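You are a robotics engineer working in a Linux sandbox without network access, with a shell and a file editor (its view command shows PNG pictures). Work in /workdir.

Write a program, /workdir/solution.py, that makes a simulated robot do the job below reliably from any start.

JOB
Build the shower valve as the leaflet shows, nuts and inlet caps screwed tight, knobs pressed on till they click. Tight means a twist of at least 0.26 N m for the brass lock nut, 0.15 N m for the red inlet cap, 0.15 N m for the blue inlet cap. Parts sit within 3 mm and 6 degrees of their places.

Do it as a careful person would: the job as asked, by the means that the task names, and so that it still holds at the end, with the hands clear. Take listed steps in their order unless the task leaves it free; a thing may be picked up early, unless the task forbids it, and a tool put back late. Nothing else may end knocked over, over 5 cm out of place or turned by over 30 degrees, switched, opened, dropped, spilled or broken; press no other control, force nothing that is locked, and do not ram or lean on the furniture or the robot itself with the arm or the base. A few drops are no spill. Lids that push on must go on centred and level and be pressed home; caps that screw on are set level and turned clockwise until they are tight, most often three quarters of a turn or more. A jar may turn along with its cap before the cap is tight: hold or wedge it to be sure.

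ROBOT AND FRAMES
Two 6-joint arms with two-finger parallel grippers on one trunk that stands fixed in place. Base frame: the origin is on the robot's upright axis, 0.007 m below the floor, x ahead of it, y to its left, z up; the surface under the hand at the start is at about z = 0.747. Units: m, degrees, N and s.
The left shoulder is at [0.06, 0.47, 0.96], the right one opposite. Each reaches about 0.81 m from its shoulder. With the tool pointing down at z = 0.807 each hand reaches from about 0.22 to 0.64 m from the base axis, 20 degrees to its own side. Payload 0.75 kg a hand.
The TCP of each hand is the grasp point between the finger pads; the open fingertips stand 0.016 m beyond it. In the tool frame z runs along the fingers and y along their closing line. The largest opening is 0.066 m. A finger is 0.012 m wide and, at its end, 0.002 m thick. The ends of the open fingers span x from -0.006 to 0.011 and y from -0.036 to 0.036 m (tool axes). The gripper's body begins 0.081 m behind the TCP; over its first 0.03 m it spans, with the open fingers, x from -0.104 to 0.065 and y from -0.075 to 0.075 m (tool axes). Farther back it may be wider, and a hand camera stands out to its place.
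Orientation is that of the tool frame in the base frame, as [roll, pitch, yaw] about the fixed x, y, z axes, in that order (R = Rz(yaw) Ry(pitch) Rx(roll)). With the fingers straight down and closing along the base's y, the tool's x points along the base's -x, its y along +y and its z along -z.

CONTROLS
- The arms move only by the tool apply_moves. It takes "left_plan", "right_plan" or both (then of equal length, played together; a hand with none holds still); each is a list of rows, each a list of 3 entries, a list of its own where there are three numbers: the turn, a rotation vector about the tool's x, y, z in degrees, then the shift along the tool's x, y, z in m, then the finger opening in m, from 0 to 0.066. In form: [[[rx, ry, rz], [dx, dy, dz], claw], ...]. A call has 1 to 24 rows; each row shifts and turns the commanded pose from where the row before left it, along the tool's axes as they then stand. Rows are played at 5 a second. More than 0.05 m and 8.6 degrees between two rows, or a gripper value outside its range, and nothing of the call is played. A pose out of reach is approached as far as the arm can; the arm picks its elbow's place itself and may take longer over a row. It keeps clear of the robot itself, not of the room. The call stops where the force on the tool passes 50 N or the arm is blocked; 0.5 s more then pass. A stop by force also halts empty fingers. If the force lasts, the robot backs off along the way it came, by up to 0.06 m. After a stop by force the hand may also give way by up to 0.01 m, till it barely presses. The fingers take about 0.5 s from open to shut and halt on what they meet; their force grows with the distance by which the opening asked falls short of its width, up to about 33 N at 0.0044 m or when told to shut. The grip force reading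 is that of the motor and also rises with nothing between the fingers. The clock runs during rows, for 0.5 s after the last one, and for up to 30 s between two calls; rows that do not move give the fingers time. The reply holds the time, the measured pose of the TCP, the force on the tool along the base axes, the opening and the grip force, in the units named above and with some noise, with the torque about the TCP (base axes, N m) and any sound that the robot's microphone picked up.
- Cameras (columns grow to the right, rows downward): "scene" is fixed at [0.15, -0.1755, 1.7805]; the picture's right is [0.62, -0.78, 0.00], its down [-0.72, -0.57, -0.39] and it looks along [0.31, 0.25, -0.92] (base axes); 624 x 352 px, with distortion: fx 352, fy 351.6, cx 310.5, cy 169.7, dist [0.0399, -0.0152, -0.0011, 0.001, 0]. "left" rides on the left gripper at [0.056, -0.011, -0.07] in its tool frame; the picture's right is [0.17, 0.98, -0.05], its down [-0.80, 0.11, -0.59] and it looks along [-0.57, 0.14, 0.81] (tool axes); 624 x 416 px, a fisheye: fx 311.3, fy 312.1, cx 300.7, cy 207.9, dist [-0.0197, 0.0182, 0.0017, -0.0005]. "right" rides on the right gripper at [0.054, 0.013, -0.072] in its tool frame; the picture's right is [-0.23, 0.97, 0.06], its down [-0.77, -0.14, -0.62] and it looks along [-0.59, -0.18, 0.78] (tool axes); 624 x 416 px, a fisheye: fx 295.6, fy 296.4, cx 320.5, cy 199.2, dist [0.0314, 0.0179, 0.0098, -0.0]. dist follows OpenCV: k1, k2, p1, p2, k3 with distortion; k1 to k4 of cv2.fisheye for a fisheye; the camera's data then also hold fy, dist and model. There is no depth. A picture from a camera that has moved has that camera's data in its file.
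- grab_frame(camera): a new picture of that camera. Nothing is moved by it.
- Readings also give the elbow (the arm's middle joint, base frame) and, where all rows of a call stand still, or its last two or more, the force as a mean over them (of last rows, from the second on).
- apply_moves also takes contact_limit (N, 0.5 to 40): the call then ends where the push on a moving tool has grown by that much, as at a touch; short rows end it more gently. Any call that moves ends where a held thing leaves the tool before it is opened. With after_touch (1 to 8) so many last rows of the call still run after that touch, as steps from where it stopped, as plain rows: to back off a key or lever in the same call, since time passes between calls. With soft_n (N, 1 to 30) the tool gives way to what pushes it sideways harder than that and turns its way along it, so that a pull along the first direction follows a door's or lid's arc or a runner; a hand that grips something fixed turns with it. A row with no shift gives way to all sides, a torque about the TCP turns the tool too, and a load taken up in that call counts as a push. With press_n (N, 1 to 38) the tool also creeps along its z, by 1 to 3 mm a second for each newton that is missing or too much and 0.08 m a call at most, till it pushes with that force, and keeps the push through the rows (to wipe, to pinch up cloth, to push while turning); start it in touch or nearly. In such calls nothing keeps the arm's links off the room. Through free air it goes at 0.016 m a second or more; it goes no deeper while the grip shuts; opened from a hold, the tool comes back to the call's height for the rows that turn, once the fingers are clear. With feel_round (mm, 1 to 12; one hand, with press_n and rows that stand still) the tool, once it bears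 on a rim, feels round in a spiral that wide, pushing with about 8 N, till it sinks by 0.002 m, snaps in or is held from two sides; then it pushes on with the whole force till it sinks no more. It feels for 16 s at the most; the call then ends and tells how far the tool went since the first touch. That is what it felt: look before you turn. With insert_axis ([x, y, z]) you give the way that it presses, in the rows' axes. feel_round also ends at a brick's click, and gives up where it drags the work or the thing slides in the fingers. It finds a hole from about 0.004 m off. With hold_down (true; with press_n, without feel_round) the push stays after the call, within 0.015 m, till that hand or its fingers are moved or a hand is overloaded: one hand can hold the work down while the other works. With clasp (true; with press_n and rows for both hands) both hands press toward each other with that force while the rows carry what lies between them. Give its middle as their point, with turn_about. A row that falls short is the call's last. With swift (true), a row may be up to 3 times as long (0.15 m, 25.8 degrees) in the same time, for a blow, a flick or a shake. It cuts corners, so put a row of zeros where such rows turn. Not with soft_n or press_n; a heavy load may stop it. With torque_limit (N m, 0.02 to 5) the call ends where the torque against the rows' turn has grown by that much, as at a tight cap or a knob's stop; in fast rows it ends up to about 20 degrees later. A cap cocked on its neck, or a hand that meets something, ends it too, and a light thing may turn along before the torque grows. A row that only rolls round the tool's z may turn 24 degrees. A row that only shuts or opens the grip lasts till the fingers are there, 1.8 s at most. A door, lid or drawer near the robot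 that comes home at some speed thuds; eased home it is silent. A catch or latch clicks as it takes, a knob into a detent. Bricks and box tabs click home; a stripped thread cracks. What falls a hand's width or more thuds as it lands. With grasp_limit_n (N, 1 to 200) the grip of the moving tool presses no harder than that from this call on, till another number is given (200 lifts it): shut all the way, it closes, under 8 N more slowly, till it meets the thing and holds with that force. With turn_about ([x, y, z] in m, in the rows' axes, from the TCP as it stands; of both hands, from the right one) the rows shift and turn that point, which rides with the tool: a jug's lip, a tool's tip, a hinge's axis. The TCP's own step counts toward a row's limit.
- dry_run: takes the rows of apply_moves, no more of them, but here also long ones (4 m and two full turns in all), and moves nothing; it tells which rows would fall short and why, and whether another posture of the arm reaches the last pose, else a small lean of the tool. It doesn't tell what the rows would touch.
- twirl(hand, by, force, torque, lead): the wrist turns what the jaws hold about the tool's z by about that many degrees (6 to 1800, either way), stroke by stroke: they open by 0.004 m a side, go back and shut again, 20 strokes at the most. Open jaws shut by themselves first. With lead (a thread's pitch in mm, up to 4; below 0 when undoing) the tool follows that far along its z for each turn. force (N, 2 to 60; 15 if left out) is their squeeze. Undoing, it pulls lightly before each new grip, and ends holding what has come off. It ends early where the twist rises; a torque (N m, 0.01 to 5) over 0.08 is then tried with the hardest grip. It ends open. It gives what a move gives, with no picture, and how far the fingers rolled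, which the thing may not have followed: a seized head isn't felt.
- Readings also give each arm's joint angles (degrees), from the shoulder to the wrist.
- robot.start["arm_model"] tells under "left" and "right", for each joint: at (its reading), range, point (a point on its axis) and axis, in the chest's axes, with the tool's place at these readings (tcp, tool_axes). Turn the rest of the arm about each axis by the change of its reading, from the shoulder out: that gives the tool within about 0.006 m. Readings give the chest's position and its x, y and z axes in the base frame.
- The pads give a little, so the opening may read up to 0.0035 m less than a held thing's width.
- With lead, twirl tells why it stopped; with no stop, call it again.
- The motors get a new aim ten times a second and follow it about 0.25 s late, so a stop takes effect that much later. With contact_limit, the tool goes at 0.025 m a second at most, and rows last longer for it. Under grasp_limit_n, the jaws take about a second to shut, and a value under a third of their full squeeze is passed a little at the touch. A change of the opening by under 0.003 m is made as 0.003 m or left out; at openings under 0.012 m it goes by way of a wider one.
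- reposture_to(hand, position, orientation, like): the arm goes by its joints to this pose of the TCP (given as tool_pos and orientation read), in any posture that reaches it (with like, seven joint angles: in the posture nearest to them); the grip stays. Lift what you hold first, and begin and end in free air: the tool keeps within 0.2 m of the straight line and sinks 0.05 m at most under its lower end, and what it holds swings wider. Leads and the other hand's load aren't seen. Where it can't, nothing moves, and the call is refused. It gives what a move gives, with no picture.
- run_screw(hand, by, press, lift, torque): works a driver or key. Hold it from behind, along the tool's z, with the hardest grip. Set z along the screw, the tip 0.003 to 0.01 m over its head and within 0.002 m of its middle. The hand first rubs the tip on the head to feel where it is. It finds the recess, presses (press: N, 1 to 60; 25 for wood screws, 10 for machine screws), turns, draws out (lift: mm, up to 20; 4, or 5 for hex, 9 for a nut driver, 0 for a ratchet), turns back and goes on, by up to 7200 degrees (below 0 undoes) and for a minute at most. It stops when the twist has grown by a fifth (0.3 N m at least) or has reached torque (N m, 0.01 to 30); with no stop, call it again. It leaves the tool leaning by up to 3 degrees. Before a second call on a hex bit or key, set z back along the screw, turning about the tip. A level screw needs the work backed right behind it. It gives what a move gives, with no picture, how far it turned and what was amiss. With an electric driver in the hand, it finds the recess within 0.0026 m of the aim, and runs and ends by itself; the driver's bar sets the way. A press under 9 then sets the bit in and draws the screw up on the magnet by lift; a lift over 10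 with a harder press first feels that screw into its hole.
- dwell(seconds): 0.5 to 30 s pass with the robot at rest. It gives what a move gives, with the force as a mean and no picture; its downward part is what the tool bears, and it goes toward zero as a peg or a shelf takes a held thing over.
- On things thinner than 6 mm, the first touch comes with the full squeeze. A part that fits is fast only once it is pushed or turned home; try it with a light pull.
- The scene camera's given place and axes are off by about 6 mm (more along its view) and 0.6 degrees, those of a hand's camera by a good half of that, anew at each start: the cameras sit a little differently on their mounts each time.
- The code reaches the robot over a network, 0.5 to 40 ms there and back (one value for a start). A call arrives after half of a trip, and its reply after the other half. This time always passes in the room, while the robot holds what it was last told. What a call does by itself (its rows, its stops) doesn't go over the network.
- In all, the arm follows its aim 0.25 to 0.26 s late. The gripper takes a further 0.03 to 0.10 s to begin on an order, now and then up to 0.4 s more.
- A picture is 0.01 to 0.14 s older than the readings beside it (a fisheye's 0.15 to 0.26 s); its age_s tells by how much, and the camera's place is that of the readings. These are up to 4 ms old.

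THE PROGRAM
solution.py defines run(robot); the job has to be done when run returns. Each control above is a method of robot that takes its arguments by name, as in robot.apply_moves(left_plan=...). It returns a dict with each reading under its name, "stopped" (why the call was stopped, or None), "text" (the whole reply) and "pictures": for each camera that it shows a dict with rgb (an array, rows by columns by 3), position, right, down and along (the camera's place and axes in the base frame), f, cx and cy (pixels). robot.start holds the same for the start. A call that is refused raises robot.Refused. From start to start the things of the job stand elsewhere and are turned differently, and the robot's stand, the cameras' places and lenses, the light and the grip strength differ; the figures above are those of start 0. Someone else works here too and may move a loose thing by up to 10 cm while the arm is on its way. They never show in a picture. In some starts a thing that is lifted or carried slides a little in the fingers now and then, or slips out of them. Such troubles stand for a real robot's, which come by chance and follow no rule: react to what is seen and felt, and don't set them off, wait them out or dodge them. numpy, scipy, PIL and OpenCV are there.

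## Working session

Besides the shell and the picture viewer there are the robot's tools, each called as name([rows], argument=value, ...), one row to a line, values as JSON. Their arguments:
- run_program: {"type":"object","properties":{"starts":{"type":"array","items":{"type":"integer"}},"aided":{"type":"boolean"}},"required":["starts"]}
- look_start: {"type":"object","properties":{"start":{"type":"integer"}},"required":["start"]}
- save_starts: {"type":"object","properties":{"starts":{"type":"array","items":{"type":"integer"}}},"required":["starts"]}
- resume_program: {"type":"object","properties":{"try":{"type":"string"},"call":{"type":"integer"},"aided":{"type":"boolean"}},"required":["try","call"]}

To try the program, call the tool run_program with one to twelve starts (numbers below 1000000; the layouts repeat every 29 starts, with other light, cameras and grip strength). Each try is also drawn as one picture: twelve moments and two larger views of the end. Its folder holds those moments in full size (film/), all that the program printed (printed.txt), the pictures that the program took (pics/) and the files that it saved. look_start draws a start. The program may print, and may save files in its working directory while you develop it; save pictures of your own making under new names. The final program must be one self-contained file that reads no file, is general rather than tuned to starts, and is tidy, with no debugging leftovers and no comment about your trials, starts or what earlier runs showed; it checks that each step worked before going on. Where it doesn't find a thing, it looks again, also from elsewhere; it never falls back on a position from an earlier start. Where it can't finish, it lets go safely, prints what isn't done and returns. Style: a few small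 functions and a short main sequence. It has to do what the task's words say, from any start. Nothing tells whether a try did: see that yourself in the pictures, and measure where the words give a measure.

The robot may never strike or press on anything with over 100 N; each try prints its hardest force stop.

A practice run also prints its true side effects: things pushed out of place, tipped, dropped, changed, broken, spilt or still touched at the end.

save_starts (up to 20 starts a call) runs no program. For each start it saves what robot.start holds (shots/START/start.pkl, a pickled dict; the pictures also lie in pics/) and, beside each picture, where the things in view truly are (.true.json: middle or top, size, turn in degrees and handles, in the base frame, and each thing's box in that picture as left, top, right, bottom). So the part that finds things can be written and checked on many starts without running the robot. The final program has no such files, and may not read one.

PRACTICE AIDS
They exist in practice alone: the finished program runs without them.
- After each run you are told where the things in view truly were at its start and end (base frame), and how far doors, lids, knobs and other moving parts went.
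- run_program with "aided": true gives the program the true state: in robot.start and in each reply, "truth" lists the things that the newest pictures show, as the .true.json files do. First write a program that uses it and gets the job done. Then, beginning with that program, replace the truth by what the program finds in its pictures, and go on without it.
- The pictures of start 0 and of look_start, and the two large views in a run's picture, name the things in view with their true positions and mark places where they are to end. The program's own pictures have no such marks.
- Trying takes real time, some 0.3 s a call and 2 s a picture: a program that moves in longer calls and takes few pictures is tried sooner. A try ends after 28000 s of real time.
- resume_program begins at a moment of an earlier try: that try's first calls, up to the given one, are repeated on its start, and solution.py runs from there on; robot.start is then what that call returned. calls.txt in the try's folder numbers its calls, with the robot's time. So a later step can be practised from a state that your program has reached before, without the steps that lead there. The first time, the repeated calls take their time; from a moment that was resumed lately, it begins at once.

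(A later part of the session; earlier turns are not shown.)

```bash
cd /workdir && cat src/c_view.py src/d_body.py
```

```text
# ---------------------------------------------------------------- pictures

SIGHT = 0.42
RED, BLUE, GOLD, WHITE, DARK = range(8, 13)


def camera_pose(picture):
    axes = np.array([picture['right'], picture['down'], picture['along']]).T
    return frame(Rotation.from_matrix(axes).as_matrix(), picture['position'])


def sample(image, pixels):
    """The image at sub-pixel places; zero outside it."""
    shape = pixels.shape[:-1] + image.shape[2:]
    if not pixels.size:
        return np.zeros(shape)
    return cv2.remap(image, np.float32(pixels).reshape(-1, pixels.shape[-2], 2), None, cv2.INTER_LINEAR).reshape(shape)


class View:
    """A picture with the lens and the place of its camera."""

    def __init__(self, picture):
        self.picture = picture

    @cached_property
    def image(self):
        return cv2.GaussianBlur(np.asarray(self.picture['rgb'], np.float32), (0, 0), 0.7)

    @property
    def camera(self):
        return camera_pose(self.picture)

    def pixels(self, points):
        """Where points of the camera's frame show in the picture."""
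        k, (x, y, z) = [float(c) for c in self.picture['dist']], np.moveaxis(points, -1, 0)
        if self.picture['model'] == 'fisheye':
            radius = np.hypot(x, y) + 1e-12
            angle = np.arctan2(radius, z)
            t = np.minimum(angle * angle, 2.2)
            gain = angle * (1 + t * (k[0] + t * (k[1] + t * (k[2] + t * k[3])))) / radius
            u, v = x * gain, y * gain
        else:
            x, y = x / z, y / z
            t = np.minimum(x * x + y * y, 1.5)
            gain = 1 + t * (k[0] + t * (k[1] + t * k[4])) + 2 * k[2] * y + 2 * k[3] * x
            u, v = x * gain + k[3] * t, y * gain + k[2] * t
        return np.stack([u * self.picture['f'] + self.picture['cx'], v * self.picture['fy'] + self.picture['cy']], -1)

    def trace(self, points, tangents):
        """Pixels and picture normals of edge points of the camera's frame."""
        pixels = self.pixels(points)
        along = unit(self.pixels(points + 0.2 * MM * tangents) - pixels)
        return pixels, along[..., ::-1] * [-1, 1]

    @cached_property
    def free(self):
        """One where the picture shows the room."""
        return np.pad(np.ones(np.array(self.image.shape[:2]) - 8, np.float32), 4)

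    @cached_property
    def cues(self):
        """Maps from 0 to 100: edges across each of eight directions, then each of the hues."""
        dx, dy = (cv2.Sobel(np.sqrt(self.image + 10), -1, *order, scale=0.125) for order in ((1, 0), (0, 1)))
        slopes = [length(dx * np.cos(angle) + dy * np.sin(angle)) for angle in np.float32(np.arange(8) * np.pi / 8)]
        maps = [1 - 0.1 / (np.maximum(slopes[k] - slopes[k - 4], 0) ** 2 + 0.1) for k in range(8)]
        red, green, blue = np.moveaxis(self.image, -1, 0)
        hues = [((red - green - np.maximum(green - blue, 0)) / (red + 20), 0.15, 0.35),
                ((blue - red) / (blue + 20), 0.15, 0.33),
                ((np.minimum(red, 1.4 * green) - blue) / (red + 10), 0.35, 0.65),
                (np.minimum(red, blue), 110, 200), (-np.maximum(red, blue), -110, -55)]
        maps += [np.clip((value - low) / (high - low), 0, 1) for value, low, high in hues]
        return np.array([np.int8(100 * cue * self.free) for cue in maps])

    @cached_property
    def loose_cues(self):
        """The cues with some leeway in place, and edges only as far as they stand out."""
        maps = self.cues.copy()
        for edges in maps[:8]:
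            wide = cv2.GaussianBlur(cv2.dilate(np.float32(edges), np.ones((2, 2))), (0, 0), 0.8)
            edges[:] = wide - 0.8 * cv2.blur(wide, (17, 17))
        return maps

    def blank(self, points):
        """Takes what lies within these points of the room out of the picture."""
        pixels = self.pixels(carry(inverse(self.camera), points))
        cv2.fillConvexPoly(self.free, cv2.convexHull(np.int32(pixels.round())), 0)

    def plain_round(self, points):
        """How far round each point of the room the picture shows neither an edge nor white paper."""
        busy = (cv2.blur(np.float32(self.cues[:8].max(0)), (3, 3)) > 25) | (self.free < 0.5)
        busy |= self.image.min(2) > np.maximum(170, 0.85 * self.image.max(2))
        seen = carry(inverse(self.camera), points)
        room = sample(cv2.distanceTransform(np.uint8(~busy), cv2.DIST_L2, 3), self.pixels(seen))
        return room * length(seen) / self.picture['f'] * (length(seen) < SIGHT)

    def nearest_edges(self, pixels, normals, reach):
        """How far along each normal the best edge lies, and whether there is one."""
        steps = np.arange(-reach - 1, reach + 1.01, 0.5)
        line = pixels[:, None] + normals[:, None] * steps[:, None]
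        across = (normals[:, ::-1] * [-1, 1])[:, None]
        profile = sum(sample(self.image, line + k * across) for k in (-1, 0, 1)) / 3
        slope = length(profile[:, 2:] - profile[:, :-2]) * (sample(self.free, line[:, 1:-1]) > 0.5)
        before, peak, after = slope[:, :-2], slope[:, 1:-1], slope[:, 2:]
        merit = ((peak >= before) & (peak > after) & (peak > 5) & (before * after > 0)) \
            * np.minimum(peak, 25 + 0.1 * peak) * np.exp(-(steps[2:-2] / reach) ** 2)
        best = np.arange(len(pixels)), merit.argmax(1)
        curve = np.minimum(before[best] - 2 * peak[best] + after[best], -1e-6)
        return steps[2:-2][best[1]] + 0.25 * (before[best] - after[best]) / curve, merit[best] > 0


class HandView(View):
    """A picture of a hand camera, placed by the joint angles and the hand's calibration."""

    def __init__(self, picture, hand, joints, opening):
        super().__init__(picture)
        self.hand, self.joints, self.opening = hand, joints, opening

    @property
    def tool(self):
        return forward(self.hand.side, self.joints + self.hand.offsets)

    @property
    def camera(self):
        return self.hand.camera_at(self.joints)

    @cached_property
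    def free(self):
        fingers = np.zeros(self.image.shape[:2], np.float32)
        for side, sections in itertools.product((-1, 1), itertools.pairwise(FINGER * MM)):
            corners = [(x, side * (y + self.opening / 2), section[4])
                       for section in sections for x in section[:2] for y in section[2:4]]
            pixels = self.pixels(carry(inverse(self.hand.mount), corners))
            cv2.fillConvexPoly(fingers, cv2.convexHull(np.int32(pixels.round())), 1)
        return super().free * (1 - cv2.dilate(fingers, np.ones((7, 7))))


def fit_edges(views, pose, edges_of, reaches, doubt):
    """Moves a pose until the model's edges lie on those of the pictures.

    edges_of(eye) gives the points and tangents seen from an eye in the model's frame; doubt is how far
    each of the pose's six values may be off. Returns the pose, the share of edges found and the fit's
    information matrix.
    """
    first, prior = pose, np.diag(1 / np.asarray(doubt) ** 2)
    cameras = [view.camera for view in views]
    for reach in reaches:
        slopes, misses, found = (np.concatenate(column) for column in zip(
            *[edge_misses(view, camera, pose, edges_of, reach) for view, camera in zip(views, cameras)]))
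        change = np.zeros(6)
        for width in (reach / 2, reach / 3, reach / 4):
            weight = found / (1 + ((misses - slopes @ change) / width) ** 2) / max(1, width) ** 2
            information = slopes.T * weight @ slopes
            change = np.linalg.solve(information + prior, slopes.T * weight @ misses - prior @ gap(pose, first))
        pose = nudged(pose, change[:3], change[3:])
    share = np.sum(found & (abs(misses - slopes @ change) < 0.8)) / (len(found) + 10)
    return pose, share, information


def edge_misses(view, camera, pose, edges_of, reach):
    """For each visible edge point: how the pose moves it, how far off its edge is, whether one is there."""
    relative = inverse(camera) @ pose
    points, tangents = edges_of(inverse(relative)[:3, 3])
    seen = carry(relative, points)
    pixels, normals = view.trace(seen, tangents @ relative[:3, :3].T)
    misses, found = view.nearest_edges(pixels, normals, reach)
    moved = view.pixels(seen + 0.1 * MM * camera[:3, None, :3]) - pixels
    slopes = (moved * normals).sum(-1).T / (0.1 * MM)
    slopes = np.c_[slopes, np.cross(points @ pose[:3, :3].T, slopes)]
    free = sample(view.free, pixels) > 0.5
    return slopes[free], misses[free] * found[free], found[free]


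# ---------------------------------------------------------------- the valve body
# Shapes are in nominal millimetres; the size of the whole kit is measured during calibration.
# A slab is (x, y, half length, half width, corner radius, top).

BORES = [(-65.45, 18.5), (0, 18.5), (65.45, 18.5)]
INLETS = [(-33.65, -35.9), (33.65, -35.9)]
BORE_TOP, INLET_TOP = 56, 41.3
PLATE, BLOCK = (0, 0, 110, 70, 11.6, 8), (0, 18.5, 91, 25.1, 12.5, 33.7)
LABELS = [(x, -59.5, 18.8, 7.15, 0.01, 8.2) for x, _ in INLETS]


def discs(centres, radius, top):
    return [(x, y, radius, radius, radius, top) for x, y in centres]


BODY_LINES = ([PLATE, BLOCK] + LABELS + discs(itertools.product((-99, 99), (-59, 59)), 3.35, 9.9)
              + discs(BORES, 11, BORE_TOP) + discs(BORES, 13.1, BORE_TOP)
              + discs(INLETS, 7.3, INLET_TOP) + discs(INLETS, 9.65, INLET_TOP))
BODY_SLABS = ([BLOCK] + discs(BORES, 13.5, BORE_TOP) + discs(BORES, 17, 42)
              + discs(INLETS, 10, INLET_TOP) + discs(INLETS, 13, 32)
              + [slab for s in (-1, 1) for slab in
                 [(34 * s, -20, 7, 20, 1, 28), (50 * s, -36, 14, 11, 1, 30), (66 * s, 52, 11, 10, 1, 30)]])


def outline(slab, spacing):
    """Points round the top of a slab, and the outward normals there."""
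    x, y, half_x, half_y, radius, top = slab
    a, b = half_x - radius, half_y - radius
    knots = np.cumsum(np.array([0] + [2 * b, np.pi * radius / 2, 2 * a, np.pi * radius / 2] * 2) + 1e-9)
    along = np.arange(spacing / 2, knots[-1], spacing)
    angle = np.interp(along, knots, np.arange(9) // 2 * np.pi / 2)
    normals = np.c_[np.cos(angle), np.sin(angle), 0 * angle]
    core = np.c_[x + a * np.interp(along, knots, [1, 1, 1, -1, -1, -1, -1, 1, 1]),
                 y + b * np.interp(along, knots, [-1, 1, 1, 1, 1, -1, -1, -1, -1]), 0 * angle + top]
    return core + radius * normals, normals


def beside(points, slab):
    """How far points lie outside a slab, seen from above."""
    x, y, half_x, half_y, radius, _ = slab
    return np.hypot(np.maximum(abs(points[..., 0] - x) - half_x + radius, 0),
                    np.maximum(abs(points[..., 1] - y) - half_y + radius, 0)) - radius


def hidden(points, eye, slabs):
    """Which points the slabs hide from the eye."""
    rays = (eye - points) / np.maximum(eye[2] - points[:, 2:], 1)
    covered = np.zeros(len(points), bool)
    for slab in slabs:
        low = np.flatnonzero(~covered & (points[:, 2] < slab[5] - 1))
        rise = (slab[5] - points[low, 2:]) * np.linspace(0.05, 1, 6)
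        covered[low] = (beside(points[low, None] + rays[low, None] * rise[..., None], slab) < 1).any(1)
    return covered


class Body:
    """The valve body: its pose, the kit's size in metres per nominal millimetre, and what stands on it."""
    points, normals = (np.concatenate(column) for column in zip(*[outline(slab, 3) for slab in BODY_LINES]))

    def __init__(self, pose, size):
        self.pose, self.size, self.fittings = pose, size, {}

    @property
    def slabs(self):
        return BODY_SLABS + [slab for (kind, place), height in self.fittings.items()
                             for radius, _, top in kind.drums for slab in discs([place], radius, height + top)]

    def edges(self, eye):
        eye = eye / self.size
        flank = (beside(self.points, PLATE) > -0.1) & (((eye - self.points) * self.normals).sum(1) > 0)
        shown = ~flank & ~hidden(self.points, eye, self.slabs)
        return self.points[shown] * self.size, np.cross(UP, self.normals[shown])

    def all_edges(self, eye):
        """The edges of the body together with those of its fittings."""
        edges, feet = [np.hstack(self.edges(eye))], [(kind, np.r_[at, z]) for (kind, at), z in self.fittings.items()]
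        for kind, foot in feet:
            points, tangents = (column[::2] for column in kind.edges(eye / self.size - foot))
            shown = ~hidden(points + foot, eye / self.size, BODY_SLABS)
            edges.append(np.c_[(points + foot) * self.size, tangents][shown])
        edges = np.concatenate(edges)
        for kind, foot in feet:
            edges = edges[~kind.hides(edges[:, :3] / self.size - foot, eye / self.size - foot)]
        return np.hsplit(edges, 2)

    def hides(self, points, eye):
        return hidden(*(carry(inverse(self.pose), some) / self.size for some in (points, eye)), self.slabs)

    def spot(self, place, height):
        """The pose of a point of the body."""
        return self.pose @ frame(at=np.r_[place, height] * self.size)


def body_guesses(view, middle, span, yaws, size):
    """Likely poses of the body, from the look of its grey plate round the brass."""
    cell = 4 * MM

    def ground(half):
        steps = np.arange(-half, half + cell / 2, cell)
        return np.stack(np.meshgrid(steps, steps, [PLATE[5] * size], indexing='ij'), -1)[:, :, 0]

    field, patch = ground(span + 0.14) + middle, ground(0.14)
    pixels = view.pixels(carry(inverse(view.camera), field))
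    red, _, blue = np.moveaxis(sample(view.image, pixels), -1, 0)
    free = sample(view.free, pixels) > 0.5
    warmth = np.maximum(red, 2.5 * (red - blue))
    warm = (np.clip(warmth / np.percentile(warmth[free], 80), 0.4, 0.8) - 0.6) * free
    guesses = []
    for yaw in yaws:
        local = (patch @ turn(UP * yaw) / size).reshape(-1, 3)
        rim = beside(local, PLATE)
        brass = hidden(local, (view.camera[:3, 3] - middle) @ turn(UP * yaw) / size, BODY_SLABS)
        zones = [(rim < 0) & ~brass, brass, (rim > 0) & (rim < 14)]
        pattern = sum(weight * zone / zone.sum() for weight, zone in zip((-2, 1, 1), zones))
        match = cv2.matchTemplate(np.float32(warm), np.float32(pattern).reshape(patch.shape[:2]), cv2.TM_CCORR)
        place = field[tuple(np.array(np.unravel_index(match.argmax(), match.shape)) + len(patch) // 2)]
        guesses.append((match.max(), frame(turn(UP * yaw), [place[0], place[1], middle[2]])))
    return [pose for _, pose in sorted(guesses, key=lambda guess: -guess[0])[:4]]


def find_body(view, body, span, yaws):
    """The best fit of the body in a picture, searched within span of where it is thought to be."""
    best = None, 0, None
    for guess in body_guesses(view, body.pose[:3, 3], span, yaws, body.size):
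        for stretch in (0, 0.05, -0.05):
            start = nudged(guess, stretch * (guess[:3, 3] - view.camera[:3, 3]))
            fit = fit_edges([view], start, body.edges, (12, 9, 7, 5, 4, 3, 2, 1.5), [0.02] * 3 + [4 * DEG] * 3)
            best = max(best, fit, key=lambda candidate: candidate[1])
            if best[1] > 0.7:
                return best
    return best


# ---------------------------------------------------------------- calibration

def vantage(hand, target, distance, yaw, lean):
    """The tool pose from which the camera sees the target just ahead of the fingertips."""
    pose = pointing(np.zeros(3), yaw, lean)
    return nudged(pose, target - carry(pose @ hand.mount, distance * unit(np.array([0, -0.3, 1]))))


def first_sight(hand):
    """Looks over the middle of the table from several places until the body is found."""
    for place in ((0.44, 0.03), (0.42, 0.13), (0.42, -0.07), (0.52, 0.03), (0.34, 0.03), (0.4, 0.22)):
        body = Body(frame(at=[*place, 0.742]), 1.06 * MM)
        middle = body.pose[:3, 3]
        poses = [vantage(hand, middle, 0.4, hand.bearing(middle), lean * DEG) for lean in range(5, 45, 5)]
        hand.move(next(filter(hand.reaches, poses)))
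        view = hand.look()
        body.pose, share, _ = find_body(view, body, 0.2, np.arange(0, 360, 8) * DEG)
        if share > 0.55:
            return body
    raise Trouble('the valve body is not found')


def solve_calibration(body, hands, sights):
    """Fits joint offsets, camera mounts and the body's pose and size to the sightings."""
    anchor = frame(turn(UP * np.arctan2(body.pose[1, 0], body.pose[0, 0])), [*body.pose[:2, 3], 0.742])
    doubt = np.r_[0.1, 0.1, 0.015, 0.1 * DEG, 0.1 * DEG, 1, 0.06 * MM,
                  ([1 * DEG, 1.5 * DEG, 2 * DEG] + [3 * DEG] * 3 + [3 * MM] * 3 + [0.25 * DEG] * 3) * len(hands)]

    def misses(scaled):
        values = scaled * doubt
        body.pose, body.size = nudged(anchor, values[:3], values[3:6]), 1.06 * MM + values[6]
        for hand, own in zip(hands, values[7:].reshape(-1, 12)):
            hand.offsets, hand.mount = own[:6], nudged(hand.given_mount, own[6:9], own[9:])
        errors = [weight @ gap(hand.camera_at(joints) @ frame(seen[:3, :3], seen[:3, 3] * body.size), body.pose)
                  for hand, joints, seen, weight in sights]
        return np.concatenate([scaled] + [error / (1 + error @ error / 30) ** 0.25 for error in errors])

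    misses(least_squares(misses, np.zeros(len(doubt)), method='lm', xtol=1e-4, ftol=1e-4).x)


def calibrate(body, hand, hands, sights):
    """Looks at the body from many postures and learns from that where the hand truly is."""
    play = np.diag(np.array([0.25 * MM] * 3 + [0.06 * DEG] * 3) ** 2)
    count = len(sights)
    for distance, yaw, lean, roll in ((0.34, 0, 10, 0), (0.28, 0, 0, 0), (0.28, 0, 25, 0), (0.28, 30, 20, 20),
                                      (0.25, 0, 0, 60), (0.27, -20, 15, 120), (0.27, 0, 0, 150), (0.22, 0, 0, 0),
                                      (0.28, -30, 20, -20), (0.25, 0, 0, -60), (0.27, 20, 15, -120),
                                      (0.27, 0, 0, -150)):
        middle = body.spot((0, 0), 30)[:3, 3]
        poses = [vantage(hand, middle, distance, hand.bearing(middle) + yaw * DEG, more * DEG)
                 @ frame(turn(-UP * roll * DEG)) for more in range(lean, 50, 3)]
        poses = [nudged(pose, UP * max(0, middle[2] + 0.11 - pose[2, 3])) for pose in poses]
        pose = next(filter(hand.reaches, poses), None)
        if pose is None:
            continue
        hand.move(pose)
        view = hand.look()
        heading = np.arctan2(body.pose[1, 0], body.pose[0, 0])
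        seen, share, information = find_body(view, body, 0.06, heading + np.arange(-12, 13, 6) * DEG)
        if share > 0.55:
            seen = inverse(view.camera) @ seen
            weight = np.linalg.cholesky(np.linalg.inv(np.linalg.inv(information) + play)).T
            sights.append((hand, view.joints, frame(seen[:3, :3], seen[:3, 3] / body.size), weight))
            solve_calibration(body, hands, sights)
    if len(sights) < count + 5:
        raise Trouble(f'the {hand.side} hand sees too little of the body')
```

```bash
cd /workdir && cat src/e_parts.py src/f_bench.py
```

```text
# ---------------------------------------------------------------- loose parts

@dataclass(frozen=True)
class Kind:
    """A sort of part: drums (radius, foot, top) and further rims (radius, height) in nominal millimetres."""
    name: str
    height: float
    drums: tuple
    rims: tuple
    paint: tuple
    bore: float = 0

    @cached_property
    def radius(self):
        return max(drum[0] for drum in self.drums)

    @cached_property
    def circles(self):
        circles = [(radius, end) for radius, *ends in self.drums for end in ends] + list(self.rims)
        rounds = [outline(*discs([(0, 0)], *circle), 0.6 + self.radius / 20) for circle in circles]
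        points, normals = (np.concatenate(column) for column in zip(*rounds))
        return points, np.cross(UP, normals)

    @cached_property
    def spots(self):
        ring = np.array([turn(UP * angle)[:, 0] for angle in np.arange(0, 360, 15) * DEG])
        return (np.concatenate([radius * ring + height * UP for _, radius, height in self.paint]),
                np.repeat([hue for hue, *_ in self.paint], len(ring)))

    def hides(self, points, eye):
        """Which points, given in the part's frame, it hides from the eye."""
        rays = eye - points
        nearest = -(points * rays)[:, :2].sum(1) / (length(rays[:, :2]) ** 2 + 1e-9)
        covered = np.zeros(len(points), bool)
        for radius, foot, top in self.drums:
            ends = np.clip((np.array([[foot + 0.2], [top - 0.2]]) - points[:, 2]) / (rays[:, 2] + 1e-9), 0, 1)
            passing = points + rays * np.clip(nearest, ends.min(0), ends.max(0))[:, None]
            covered |= (ends[0] != ends[1]) & (length(passing[:, :2]) < radius - 0.05)
        leaving = points + rays * (self.height - points[:, 2:]) / (rays[:, 2:] + 1e-9)
        return covered & (np.maximum(length(points[:, :2]), length(leaving[:, :2])) > self.bore + 0.05)

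    def edges(self, eye):
        points, tangents = ([column] for column in self.circles)
        for radius, foot, top in self.drums:
            if length(eye[:2]) > radius + 0.12 * abs(eye[2]):
                heights = np.arange(foot + 1, top - 0.5, length(eye - UP * top) / length(eye[:2]))
                for angle in np.arctan2(eye[1], eye[0]) + np.arccos(radius / length(eye[:2])) * np.array([-1, 1]):
                    points.append(heights[:, None] * UP + radius * turn(UP * angle)[:, 0])
                    tangents.append(0 * points[-1] + UP)
        points, tangents = np.concatenate(points), np.concatenate(tangents)
        shown = ~self.hides(points, eye)
        return points[shown], tangents[shown]


STRAINER = Kind('strainer', 39, ((6.7, 0.5, 37.3),),
                ((6.7, 2.8), (6.7, 12.2), (6.7, 14.2), (6.7, 23.7), (6.7, 25.5), (6.7, 35.4), (5.8, 38.3)),
                ((WHITE, 3, 39), (DARK, 6.5, 31), (DARK, 6.5, 19)))
RED_CAP, BLUE_CAP = (Kind(name, 26, ((13.2, 0, 24.7),), ((12.3, 26),), ((hue, 8, 26), (hue, 13.2, 12)))
                     for name, hue in (('red cap', RED), ('blue cap', BLUE)))
CARTRIDGE = ((10.25, 1, 37), (7.4, 37.5, 59), (4.3, 60.2, 72))
FLOW = Kind('flow cartridge', 73, CARTRIDGE, ((10.25, 8), (3.05, 73)),
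            ((BLUE, 10.3, 15), (BLUE, 10.3, 25), (GOLD, 7.4, 50)))
THERMOSTAT = Kind('thermostat cartridge', 73, CARTRIDGE, ((3.05, 73),),
                  ((GOLD, 10.3, 34), (GOLD, 8.8, 37.5), (GOLD, 7.4, 50)))
NUT = Kind('lock nut', 15, ((16.5, 0, 14.7),), ((8, 15),), ((GOLD, 12, 15), (GOLD, 16.5, 8)))
STOP_RING = Kind('stop ring', 10, ((12.9, 0, 9.8),), ((7.8, 10), (7.8, 0)), ((GOLD, 10.4, 10),), 7.8)
SLEEVE = Kind('sleeve', 44, ((22.7, 0, 21.3), (20.1, 22, 43.9)), ((18, 44),), ((DARK, 8, 44),))
TRIM_RING = Kind('trim ring', 9, ((27, 0, 7),), ((21.1, 9), (21.1, 0)), ((DARK, 24, 9),), 21.1)
FLOW_KNOB, HEAT_KNOB = (Kind(name, top, ((20.7, 0, top - 2),), ((18.9, top), (12.1, top)), ((hue, 8, top),))
                        for name, top, hue in (('flow knob', 26, WHITE), ('temperature knob', 34, RED)))


@dataclass(eq=False)
class Part:
    """A part; the origin of its pose is the middle of its foot. Its host is the body, if that may hide some of it."""
    kind: Kind
    pose: np.ndarray
    size: float
    score: float = 0
    host: Body = None

    def exposed(self, points, eye):
        if not self.host:
            return np.ones(len(points), bool)
        return ~self.host.hides(carry(self.pose, points * self.size), carry(self.pose, eye))

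    def edges(self, eye):
        points, tangents = self.kind.edges(eye / self.size)
        shown = self.exposed(points, eye)
        return points[shown] * self.size, tangents[shown]

    def at(self, height):
        return carry(self.pose, UP * height * self.size)

    @property
    def middle(self):
        return self.at(self.kind.height / 2)

    @cached_property
    def skin(self):
        return carry(self.pose, self.kind.circles[0][::3] * self.size)

    def resting(self, rest, ground):
        """The part turned as given, with its middle over a point of the ground that it rests on."""
        half, upright = self.kind.height / 2 * self.size, abs(rest[2, 2])
        middle = ground + UP * (half * upright + self.kind.radius * self.size * np.sqrt(max(0, 1 - upright ** 2)))
        return replace(self, pose=frame(rest, middle - half * rest[:, 2]))

    def pattern(self, view, camera):
        """The pixels at which the part should show in a view, and the cue expected at each."""
        relative = inverse(camera) @ self.pose
        eye = inverse(relative)[:3, 3]
        points, tangents = self.edges(eye)
        pixels, normals = view.trace(carry(relative, points), tangents @ relative[:3, :3].T)
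        directions = np.round(np.arctan2(normals[:, 1], normals[:, 0]) * 8 / np.pi).astype(int) % 8
        spots, hues = self.kind.spots
        shown = ~self.kind.hides(spots, eye / self.size) & self.exposed(spots, eye)
        return np.r_[pixels, view.pixels(carry(relative, spots[shown] * self.size))], np.r_[directions, hues[shown]]

    def likeness(self, view):
        """How well its edges and hues agree with a view, and how much of it is in sight."""
        pixels, cues = self.pattern(view, view.camera)
        values, shown = look_up(view.cues, cues, pixels), sample(view.free, pixels) > 0.5
        edges, hues = (values[some].sum() / max(some.sum(), 1) for some in (shown & (cues < 8), shown & (cues >= 8)))
        return 0.75 * edges + 0.25 * hues, shown.mean()

    def fitted(self, views, reaches, shift, lean):
        """The part moved onto the edges in the views, by about so much at most."""
        centre = UP * self.kind.height / 2 * self.size

        def edges(eye):
            points, tangents = self.edges(eye + centre)
            return points - centre, tangents

        doubt = np.r_[shift * np.ones(3), lean, lean, lean]
        pose = fit_edges(views, self.pose @ frame(at=centre), edges, reaches, doubt)[0]
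        return replace(self, pose=pose @ frame(at=-centre))

    def best_shift(self, view, camera, shifts):
        """The part moved by whichever of the shifts suits the view best, with a score for that."""
        pixels, cues = (column[::3] for column in self.pattern(view, camera))
        here, there = (view.pixels(carry(inverse(camera), self.middle + offset)) for offset in (0, shifts))
        weights = np.where(cues < 8, 1 / np.sum(cues < 8), 0.25 / max(np.sum(cues >= 8), 1))
        scores = look_up(view.loose_cues, cues, pixels + (there - here)[:, None]) @ weights
        return replace(self, pose=nudged(self.pose, shifts[scores.argmax()]), score=scores.max())

    def refound(self, view, span, lean):
        """The part's best fit in a close view, searched within span of its place."""
        camera = view.camera
        ray = unit(self.middle - camera[:3, 3])
        guesses = [self.best_shift(view, camera, grid(span, 0.5 * MM) + ray * depth)
                   for depth in np.arange(-span, span + MM, 4 * MM)]
        fits = [guess.fitted([view], (6, 4, 3, 2, 2, 1.5), 3 * MM, lean) for guess in guesses]
        fits = [replace(fit, score=fit.likeness(view)[0]) for fit in fits + [self.fitted([view], (2, 1.5), MM, lean)]]
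        return max(fits, key=lambda fit: fit.score - min(0.06, 12 * length(fit.middle - self.middle)))

    @cached_property
    def posts(self):
        """Upright cylinders (x, y, radius, top) that cover the part."""
        slant = np.sin(tilt(self.pose))
        return [(*centre[:2], radius * self.size, centre[2] + radius * self.size * slant + 1 * MM)
                for radius, foot, top in self.kind.drums
                for centre in map(self.at, np.linspace(foot, top, int((top - foot) * slant / 6) + 2))]


def grid(half, step):
    """Level shifts on a square grid."""
    return np.array(list(itertools.product(*[np.arange(-half, half + step / 2, step)] * 2, [0])))


def look_up(maps, cues, pixels):
    columns, rows = np.moveaxis((pixels + 0.5).astype(int), -1, 0)
    return maps[cues, rows.clip(0, maps.shape[1] - 1), columns.clip(0, maps.shape[2] - 1)] / np.float32(100)


def ranked(parts):
    return sorted(parts, key=lambda part: -part.score)


def sightings(view, kind, rests, body):
    """The likeliest places of a kind of part on the table in one view, resting in any of the given ways."""
    camera, within, part = view.camera, grid(18 * MM, 1.5 * MM), Part(kind, frame(), body.size)
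    nodes = grid(0.72, 36 * MM) + [0.5, 0, body.pose[2, 3] + 5 * MM]
    seen = carry(inverse(camera), nodes + UP * 15 * MM)
    nodes = nodes[(length(seen) < SIGHT) & (sample(cv2.blur(view.free, (21, 21)), view.pixels(seen)) > 0.2)]
    found = [part.resting(rest, node).best_shift(view, camera, within) for rest in rests for node in nodes]
    found = [part.fitted([view], (4, 3, 2, 2, 1.5), 5 * MM, 5 * DEG) for part in ranked(found)[:8 + len(rests) // 2]]
    return [replace(part, score=np.prod(part.likeness(view))) for part in found]


def in_sight(part, views, body):
    return [view for view in views if length(part.middle - view.camera[:3, 3]) < SIGHT
            and not body.hides([part.middle], view.camera[:3, 3])[0] and part.likeness(view)[1] > 0.6]


def confirmed(part, views, body):
    """The part fitted to all the views that show its place, scored by how well they agree."""
    views = in_sight(part, views, body)
    if not views:
        return replace(part, score=0)
    part = part.fitted(views, (6, 4, 3), 6 * MM, 5 * DEG)
    scores = sorted(part.fitted([view], (3, 2, 1.5), 2 * MM, 2 * DEG).likeness(view)[0] for view in views)
    return replace(part, score=np.average([0.45] + scores, weights=np.r_[0.3, np.linspace(1, 0.5, len(views))[::-1]]))


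def distinct(parts, others=()):
    """The best of the parts that overlap neither each other nor the others."""
    kept = []
    for part in ranked(parts):
        axis = np.linspace(part.at(part.kind.height / 6), part.at(part.kind.height * 5 / 6), 5)[:, None]
        if all(length((axis - np.linspace(other.at(0), other.at(other.kind.height), 7))[..., :2]).min()
               > 0.6 * (part.kind.radius + other.kind.radius) * part.size for other in [*others, *kept]):
            kept.append(part)
    return kept


# ---------------------------------------------------------------- the bench

KIT = {'left': {STRAINER: 2, RED_CAP: 1, BLUE_CAP: 1, FLOW: 2, THERMOSTAT: 1, NUT: 3, STOP_RING: 1},
       'right': {SLEEVE: 3, TRIM_RING: 3, FLOW_KNOB: 2, HEAT_KNOB: 1}}
STANDING = [np.eye(3)]
PROPPED = [turn(UP * yaw * DEG) @ turn(Y * 17 * DEG) for yaw in range(0, 360, 45)]
FALLEN = [turn(UP * yaw * DEG) @ turn(Y * np.pi / 2) for yaw in range(0, 360, 12)] + [turn(Y * np.pi)]


class Bench:
    """The hands, the body and what is known of the parts and of the free places on the table."""

    def __init__(self, robot):
        self.hands = [Hand(robot, side) for side in SHOULDER]
        self.hand, self.body = self.hands[1], None
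        self.loose, self.missing, self.failed_grips = [], [], []
        self.places = grid(0.6, 0.015) + [0.5, 0, 0]
        self.plain = np.zeros(len(self.places))

    @property
    def table(self):
        return self.body.pose[2, 3]

    @property
    def roof(self):
        """A height above everything that stands on the table."""
        return self.table + max(85, *(slab[5] for slab in self.body.slabs)) * self.body.size + 20 * MM

    def clearance(self, points, *ignored):
        """How far the points, coming down from above, stay from all but the ignored parts and their seats."""
        def counts(centre):
            return all(length(centre[:2] - part.middle[:2]) > 5 * MM for part in ignored)

        points = points[points[:, 2] < self.roof]
        local = carry(inverse(self.body.pose), points) / self.body.size
        slabs = [slab for slab in self.body.slabs if counts(self.body.spot(slab[:2], 0)[:3, 3])]
        slabs = np.array([PLATE, BLOCK] + slabs).T[..., None]
        gaps = [np.maximum(beside(local, slabs), local[:, 2] - slabs[5]) * self.body.size]
        posts = np.array([post for part in self.loose if counts(part.middle) for post in part.posts])
        if len(posts):
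            gaps += [np.maximum(length(points[:, :2] - posts[:, None, :2]) - posts[:, 2:3], points[:, 2] - posts[:, 3:])]
        return np.concatenate(gaps).min(initial=0.1)

    def park(self):
        self.hand.travel(pointing([0.3, 0.9 * SHOULDER[self.hand.side][1], 1.0], 0), 0.95)

    def use(self, hand):
        """Makes this the working hand, with the other one out of its way."""
        if hand is not self.hand:
            self.park()
        self.hand = hand

    def nearest_hand(self, point):
        return min(self.hands, key=lambda hand: length(point - SHOULDER[hand.side]) - 0.12 * (hand is self.hand))

    def go(self, pose, load=np.zeros((0, 3))):
        """Takes the hand, with the points of its load, over everything else to the pose."""
        points = np.r_[hull(OPEN), load]
        self.hand.travel(pose, self.roof - min((points @ end[2, :3]).min() for end in (self.hand.pose, pose)))

    def look_at(self, point, distance, yaw=0, lean=0):
        """A picture of a point from above everything else."""
        hand = self.hand
        poses = [vantage(hand, point, distance, hand.bearing(point) + share * yaw * DEG, more * DEG)
                 for share in (1, 0.5, 0) for more in sorted(range(-30, 55, 5), key=lambda more: abs(more - lean))]
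        poses = [nudged(pose, UP * max(0, self.roof - carry(pose, hull(OPEN))[:, 2].min())) for pose in poses]
        self.go(next(filter(hand.reaches, poses), hand.pose))
        if hand.claw not in (0, OPEN):
            hand.grip(OPEN)
        return hand.look()

    def lookout(self, tool, point, load=np.zeros((0, 3))):
        """The lowest free pose above a tool pose, and one beside it from which the camera faces the point."""
        points, camera = np.r_[hull(OPEN), load], tool @ self.hand.mount
        ray = camera[:3, :3] @ [0, -0.3, 1]
        for rise in np.arange(0.02, 0.2, 0.01):
            way = point - camera[:3, 3] - UP * rise
            aside = way - ray * way[2] / min(ray[2], -0.3)
            above, aside = nudged(tool, UP * rise), aside * [1, 1, 0]
            poses = [above] + list(itertools.takewhile(self.hand.reaches, line(above, nudged(above, aside))))
            if min(self.clearance(carry(pose, np.r_[points, hull(0)])) for pose in poses) > 13 * MM:
                break
        return above, poses[-1]

    def refit_body(self, view):
        """Corrects the body's pose by a view; tells whether the body is about where it was."""
        def fit(edges, yaw, reach):
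            guess = frame(at=pivot) @ frame(turn(UP * yaw * DEG)) @ frame(at=-pivot) @ level
            reaches = [each for each in (16, 12, 9, 7, 5, 4, 3, 2, 1.5) if each <= reach]
            pose, share, _ = fit_edges([view], guess, edges, reaches, [2 * MM] * 3 + [0.1 * DEG] * 2 + [1 * DEG])
            return share - abs(gap(pose, level)) @ [3, 3, 15, 0, 0, 0.6], pose

        level, pivot = nudged(self.body.pose, 0, swing(self.body.pose[:3, 2], UP)), view.tool[:3, 3]
        starts = [(0, 5)] + [(yaw, 16) for yaw in (0, -4, 4, -8, 8, -12)]
        merit, pose = fit(self.body.edges, *starts[0])
        if merit < 0.62:
            merit, pose = max((fit(self.body.all_edges, *start) for start in starts), key=lambda pair: pair[0])
        if merit > 0.3:
            self.body.pose = pose
        return merit > 0.3

    def seek_body(self):
        """Finds the body anew, wherever it was moved to."""
        for yaw, lean in ((0, 10), (30, 20), (-30, 20)):
            view = self.look_at(self.body.pose[:3, 3], 0.36, yaw, lean)
            pose, share, _ = find_body(view, self.body, 0.15, np.arange(0, 360, 6) * DEG)
            if share > 0.5:
                self.body.pose = pose
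                return
        raise Trouble('the valve body is not found')

    def scan(self, points, yaw=0):
        """Pictures of these points of the table."""
        views = [self.look_at(np.r_[point[:2], self.table], 0.28, yaw) for point in points]
        for view in views:
            self.plain = np.maximum(self.plain, view.plain_round(self.places + UP * self.table))
        return views

    def scan_side(self, yaw=0):
        """Pictures of the working hand's side of the table."""
        x, side = self.body.pose[0, 3], np.sign(SHOULDER[self.hand.side][1])
        return self.scan([(max(x + ahead, 0.24), side * aside) for ahead, aside in (
            (0.16, 0.04), (0.17, 0.23), (0.17, 0.43), (0.02, 0.42), (0.02, 0.21), (-0.13, 0.16), (-0.13, 0.38))], yaw)

    def spot_parts(self, views, wanted, rests):
        """Notes the best sightings of the wanted kinds, up to the wanted number of each."""
        found = []
        for kind in wanted:
            guesses = [part for view in views for part in sightings(view, kind, rests, self.body)
                       if part.score > 0.45 and not self.body.hides([part.middle], part.middle + UP)[0]]
            found += [confirmed(part, views, self.body) for part in distinct(guesses, self.loose)[:10]]
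        found = distinct([part for part in found if part.score > 0.5], self.loose)
        self.loose[:0] = [part for kind, count in wanted.items() for part in [p for p in found if p.kind == kind][:count]]

    def examine(self, part):
        """The part as it shows from near by, in whichever way it rests there."""
        self.use(self.nearest_hand(part.middle))
        views = [self.look_at(part.middle, 0.2)]
        best = best_rest(part, views, STANDING + PROPPED, self.body)
        if best.score < 0.72 or tilt(part.pose) > 30 * DEG or tilt(best.pose) > 5 * DEG:
            views += [self.look_at(part.middle, 0.22, yaw, 25) for yaw in (60, -60)]
            best = best_rest(part, views, STANDING + PROPPED + FALLEN, self.body)
        return best

    def searches(self, kind):
        """Looks farther and farther for a kind of part, pausing after each round."""
        yield
        for gone in [part for part in self.missing if part.kind == kind][::-1]:
            self.use(self.nearest_hand(gone.middle))
            heading = turn(UP * self.hand.bearing(gone.middle))
            views = self.scan(gone.middle + np.array([(-0.12, 0, 0), (-0.02, 0.08, 0), (-0.02, -0.08, 0)]) @ heading.T)
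            for rests in (STANDING, FALLEN):
                yield self.spot_parts(views, {kind: 2}, rests)
        for yaw, hand in itertools.product((25, -35), sorted(self.hands, key=lambda hand: kind not in KIT[hand.side])):
            self.use(hand)
            views = self.scan_side(yaw)
            for rests in (STANDING, FALLEN):
                yield self.spot_parts(views, {kind: 2}, rests)

    def locate(self, kind):
        """A loose part of this kind, as it shows just now; the one that was handled or found last comes first."""
        for _ in self.searches(kind):
            for part in [part for part in self.loose if part.kind == kind][:1]:
                seen = self.examine(part)
                self.loose.remove(part)
                if seen.score > 0.58:
                    self.loose.insert(0, seen)
                    return seen
                self.missing.append(part)
        raise Trouble(f'no {kind.name} is found')

    def survey(self):
        """Finds the body, calibrates both hands on it, and notes the parts and the free places between them."""
        sights = []
        for count, hand in enumerate(self.hands, 1):
            self.use(hand)
            self.body = self.body or first_sight(hand)
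            calibrate(self.body, hand, self.hands[:count], sights)
        for hand in self.hands[::-1]:
            self.use(hand)
            self.spot_parts(self.scan_side(), KIT[hand.side], STANDING)
        known = [part.middle for part in self.loose] + list(carry(self.body.pose, self.body.points * self.body.size))
        border = cv2.convexHull(np.float32(known)[:, :2].copy())
        inside = [cv2.pointPolygonTest(border, tuple(place[:2]), False) > 0 for place in self.places]
        self.places, self.plain = self.places[inside], self.plain[inside]

    def free_places(self, part, goal):
        """Some places with room to set a part down on its way to the goal."""
        room, found = np.hypot(part.kind.radius, part.kind.height / 3) * part.size + 6 * MM, []
        places = self.places[self.plain > room] + UP * (self.table + 3 * MM)
        for place in sorted(places, key=lambda place: length(place - part.middle) + 1.5 * length(place - goal.middle)):
            if self.clearance(place[None], part) > room + 10 * MM and all(length(place - old) > 0.04 for old in found):
                found.append(place)
        return found[:10]


def best_rest(part, views, rests, body):
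    """The best fit to the views of a part that rests near its place in any of the given ways."""
    ground = np.r_[part.middle[:2], body.pose[2, 3] + 5 * MM]
    guesses = [part] + [part.resting(rest, ground) for rest in rests]
    guesses = [guess.best_shift(views[0], views[0].camera, grid(20 * MM, 1 * MM)) for guess in guesses]
    fits = []
    for guess in guesses[:2] + ranked(guesses[2:])[:len(rests) // 3]:
        fit = replace(guess, host=body).fitted(views, (8, 6, 4, 3, 2, 2), 6 * MM, 8 * DEG)
        scores = [fit.fitted([view], (3, 2, 1.5), 1 * MM, 1 * DEG).likeness(view)[0] for view in views]
        fits.append(replace(fit, score=np.mean(scores) - 0.03 * (tilt(fit.pose) > 5 * DEG)))
    return ranked(fits)[0]
```

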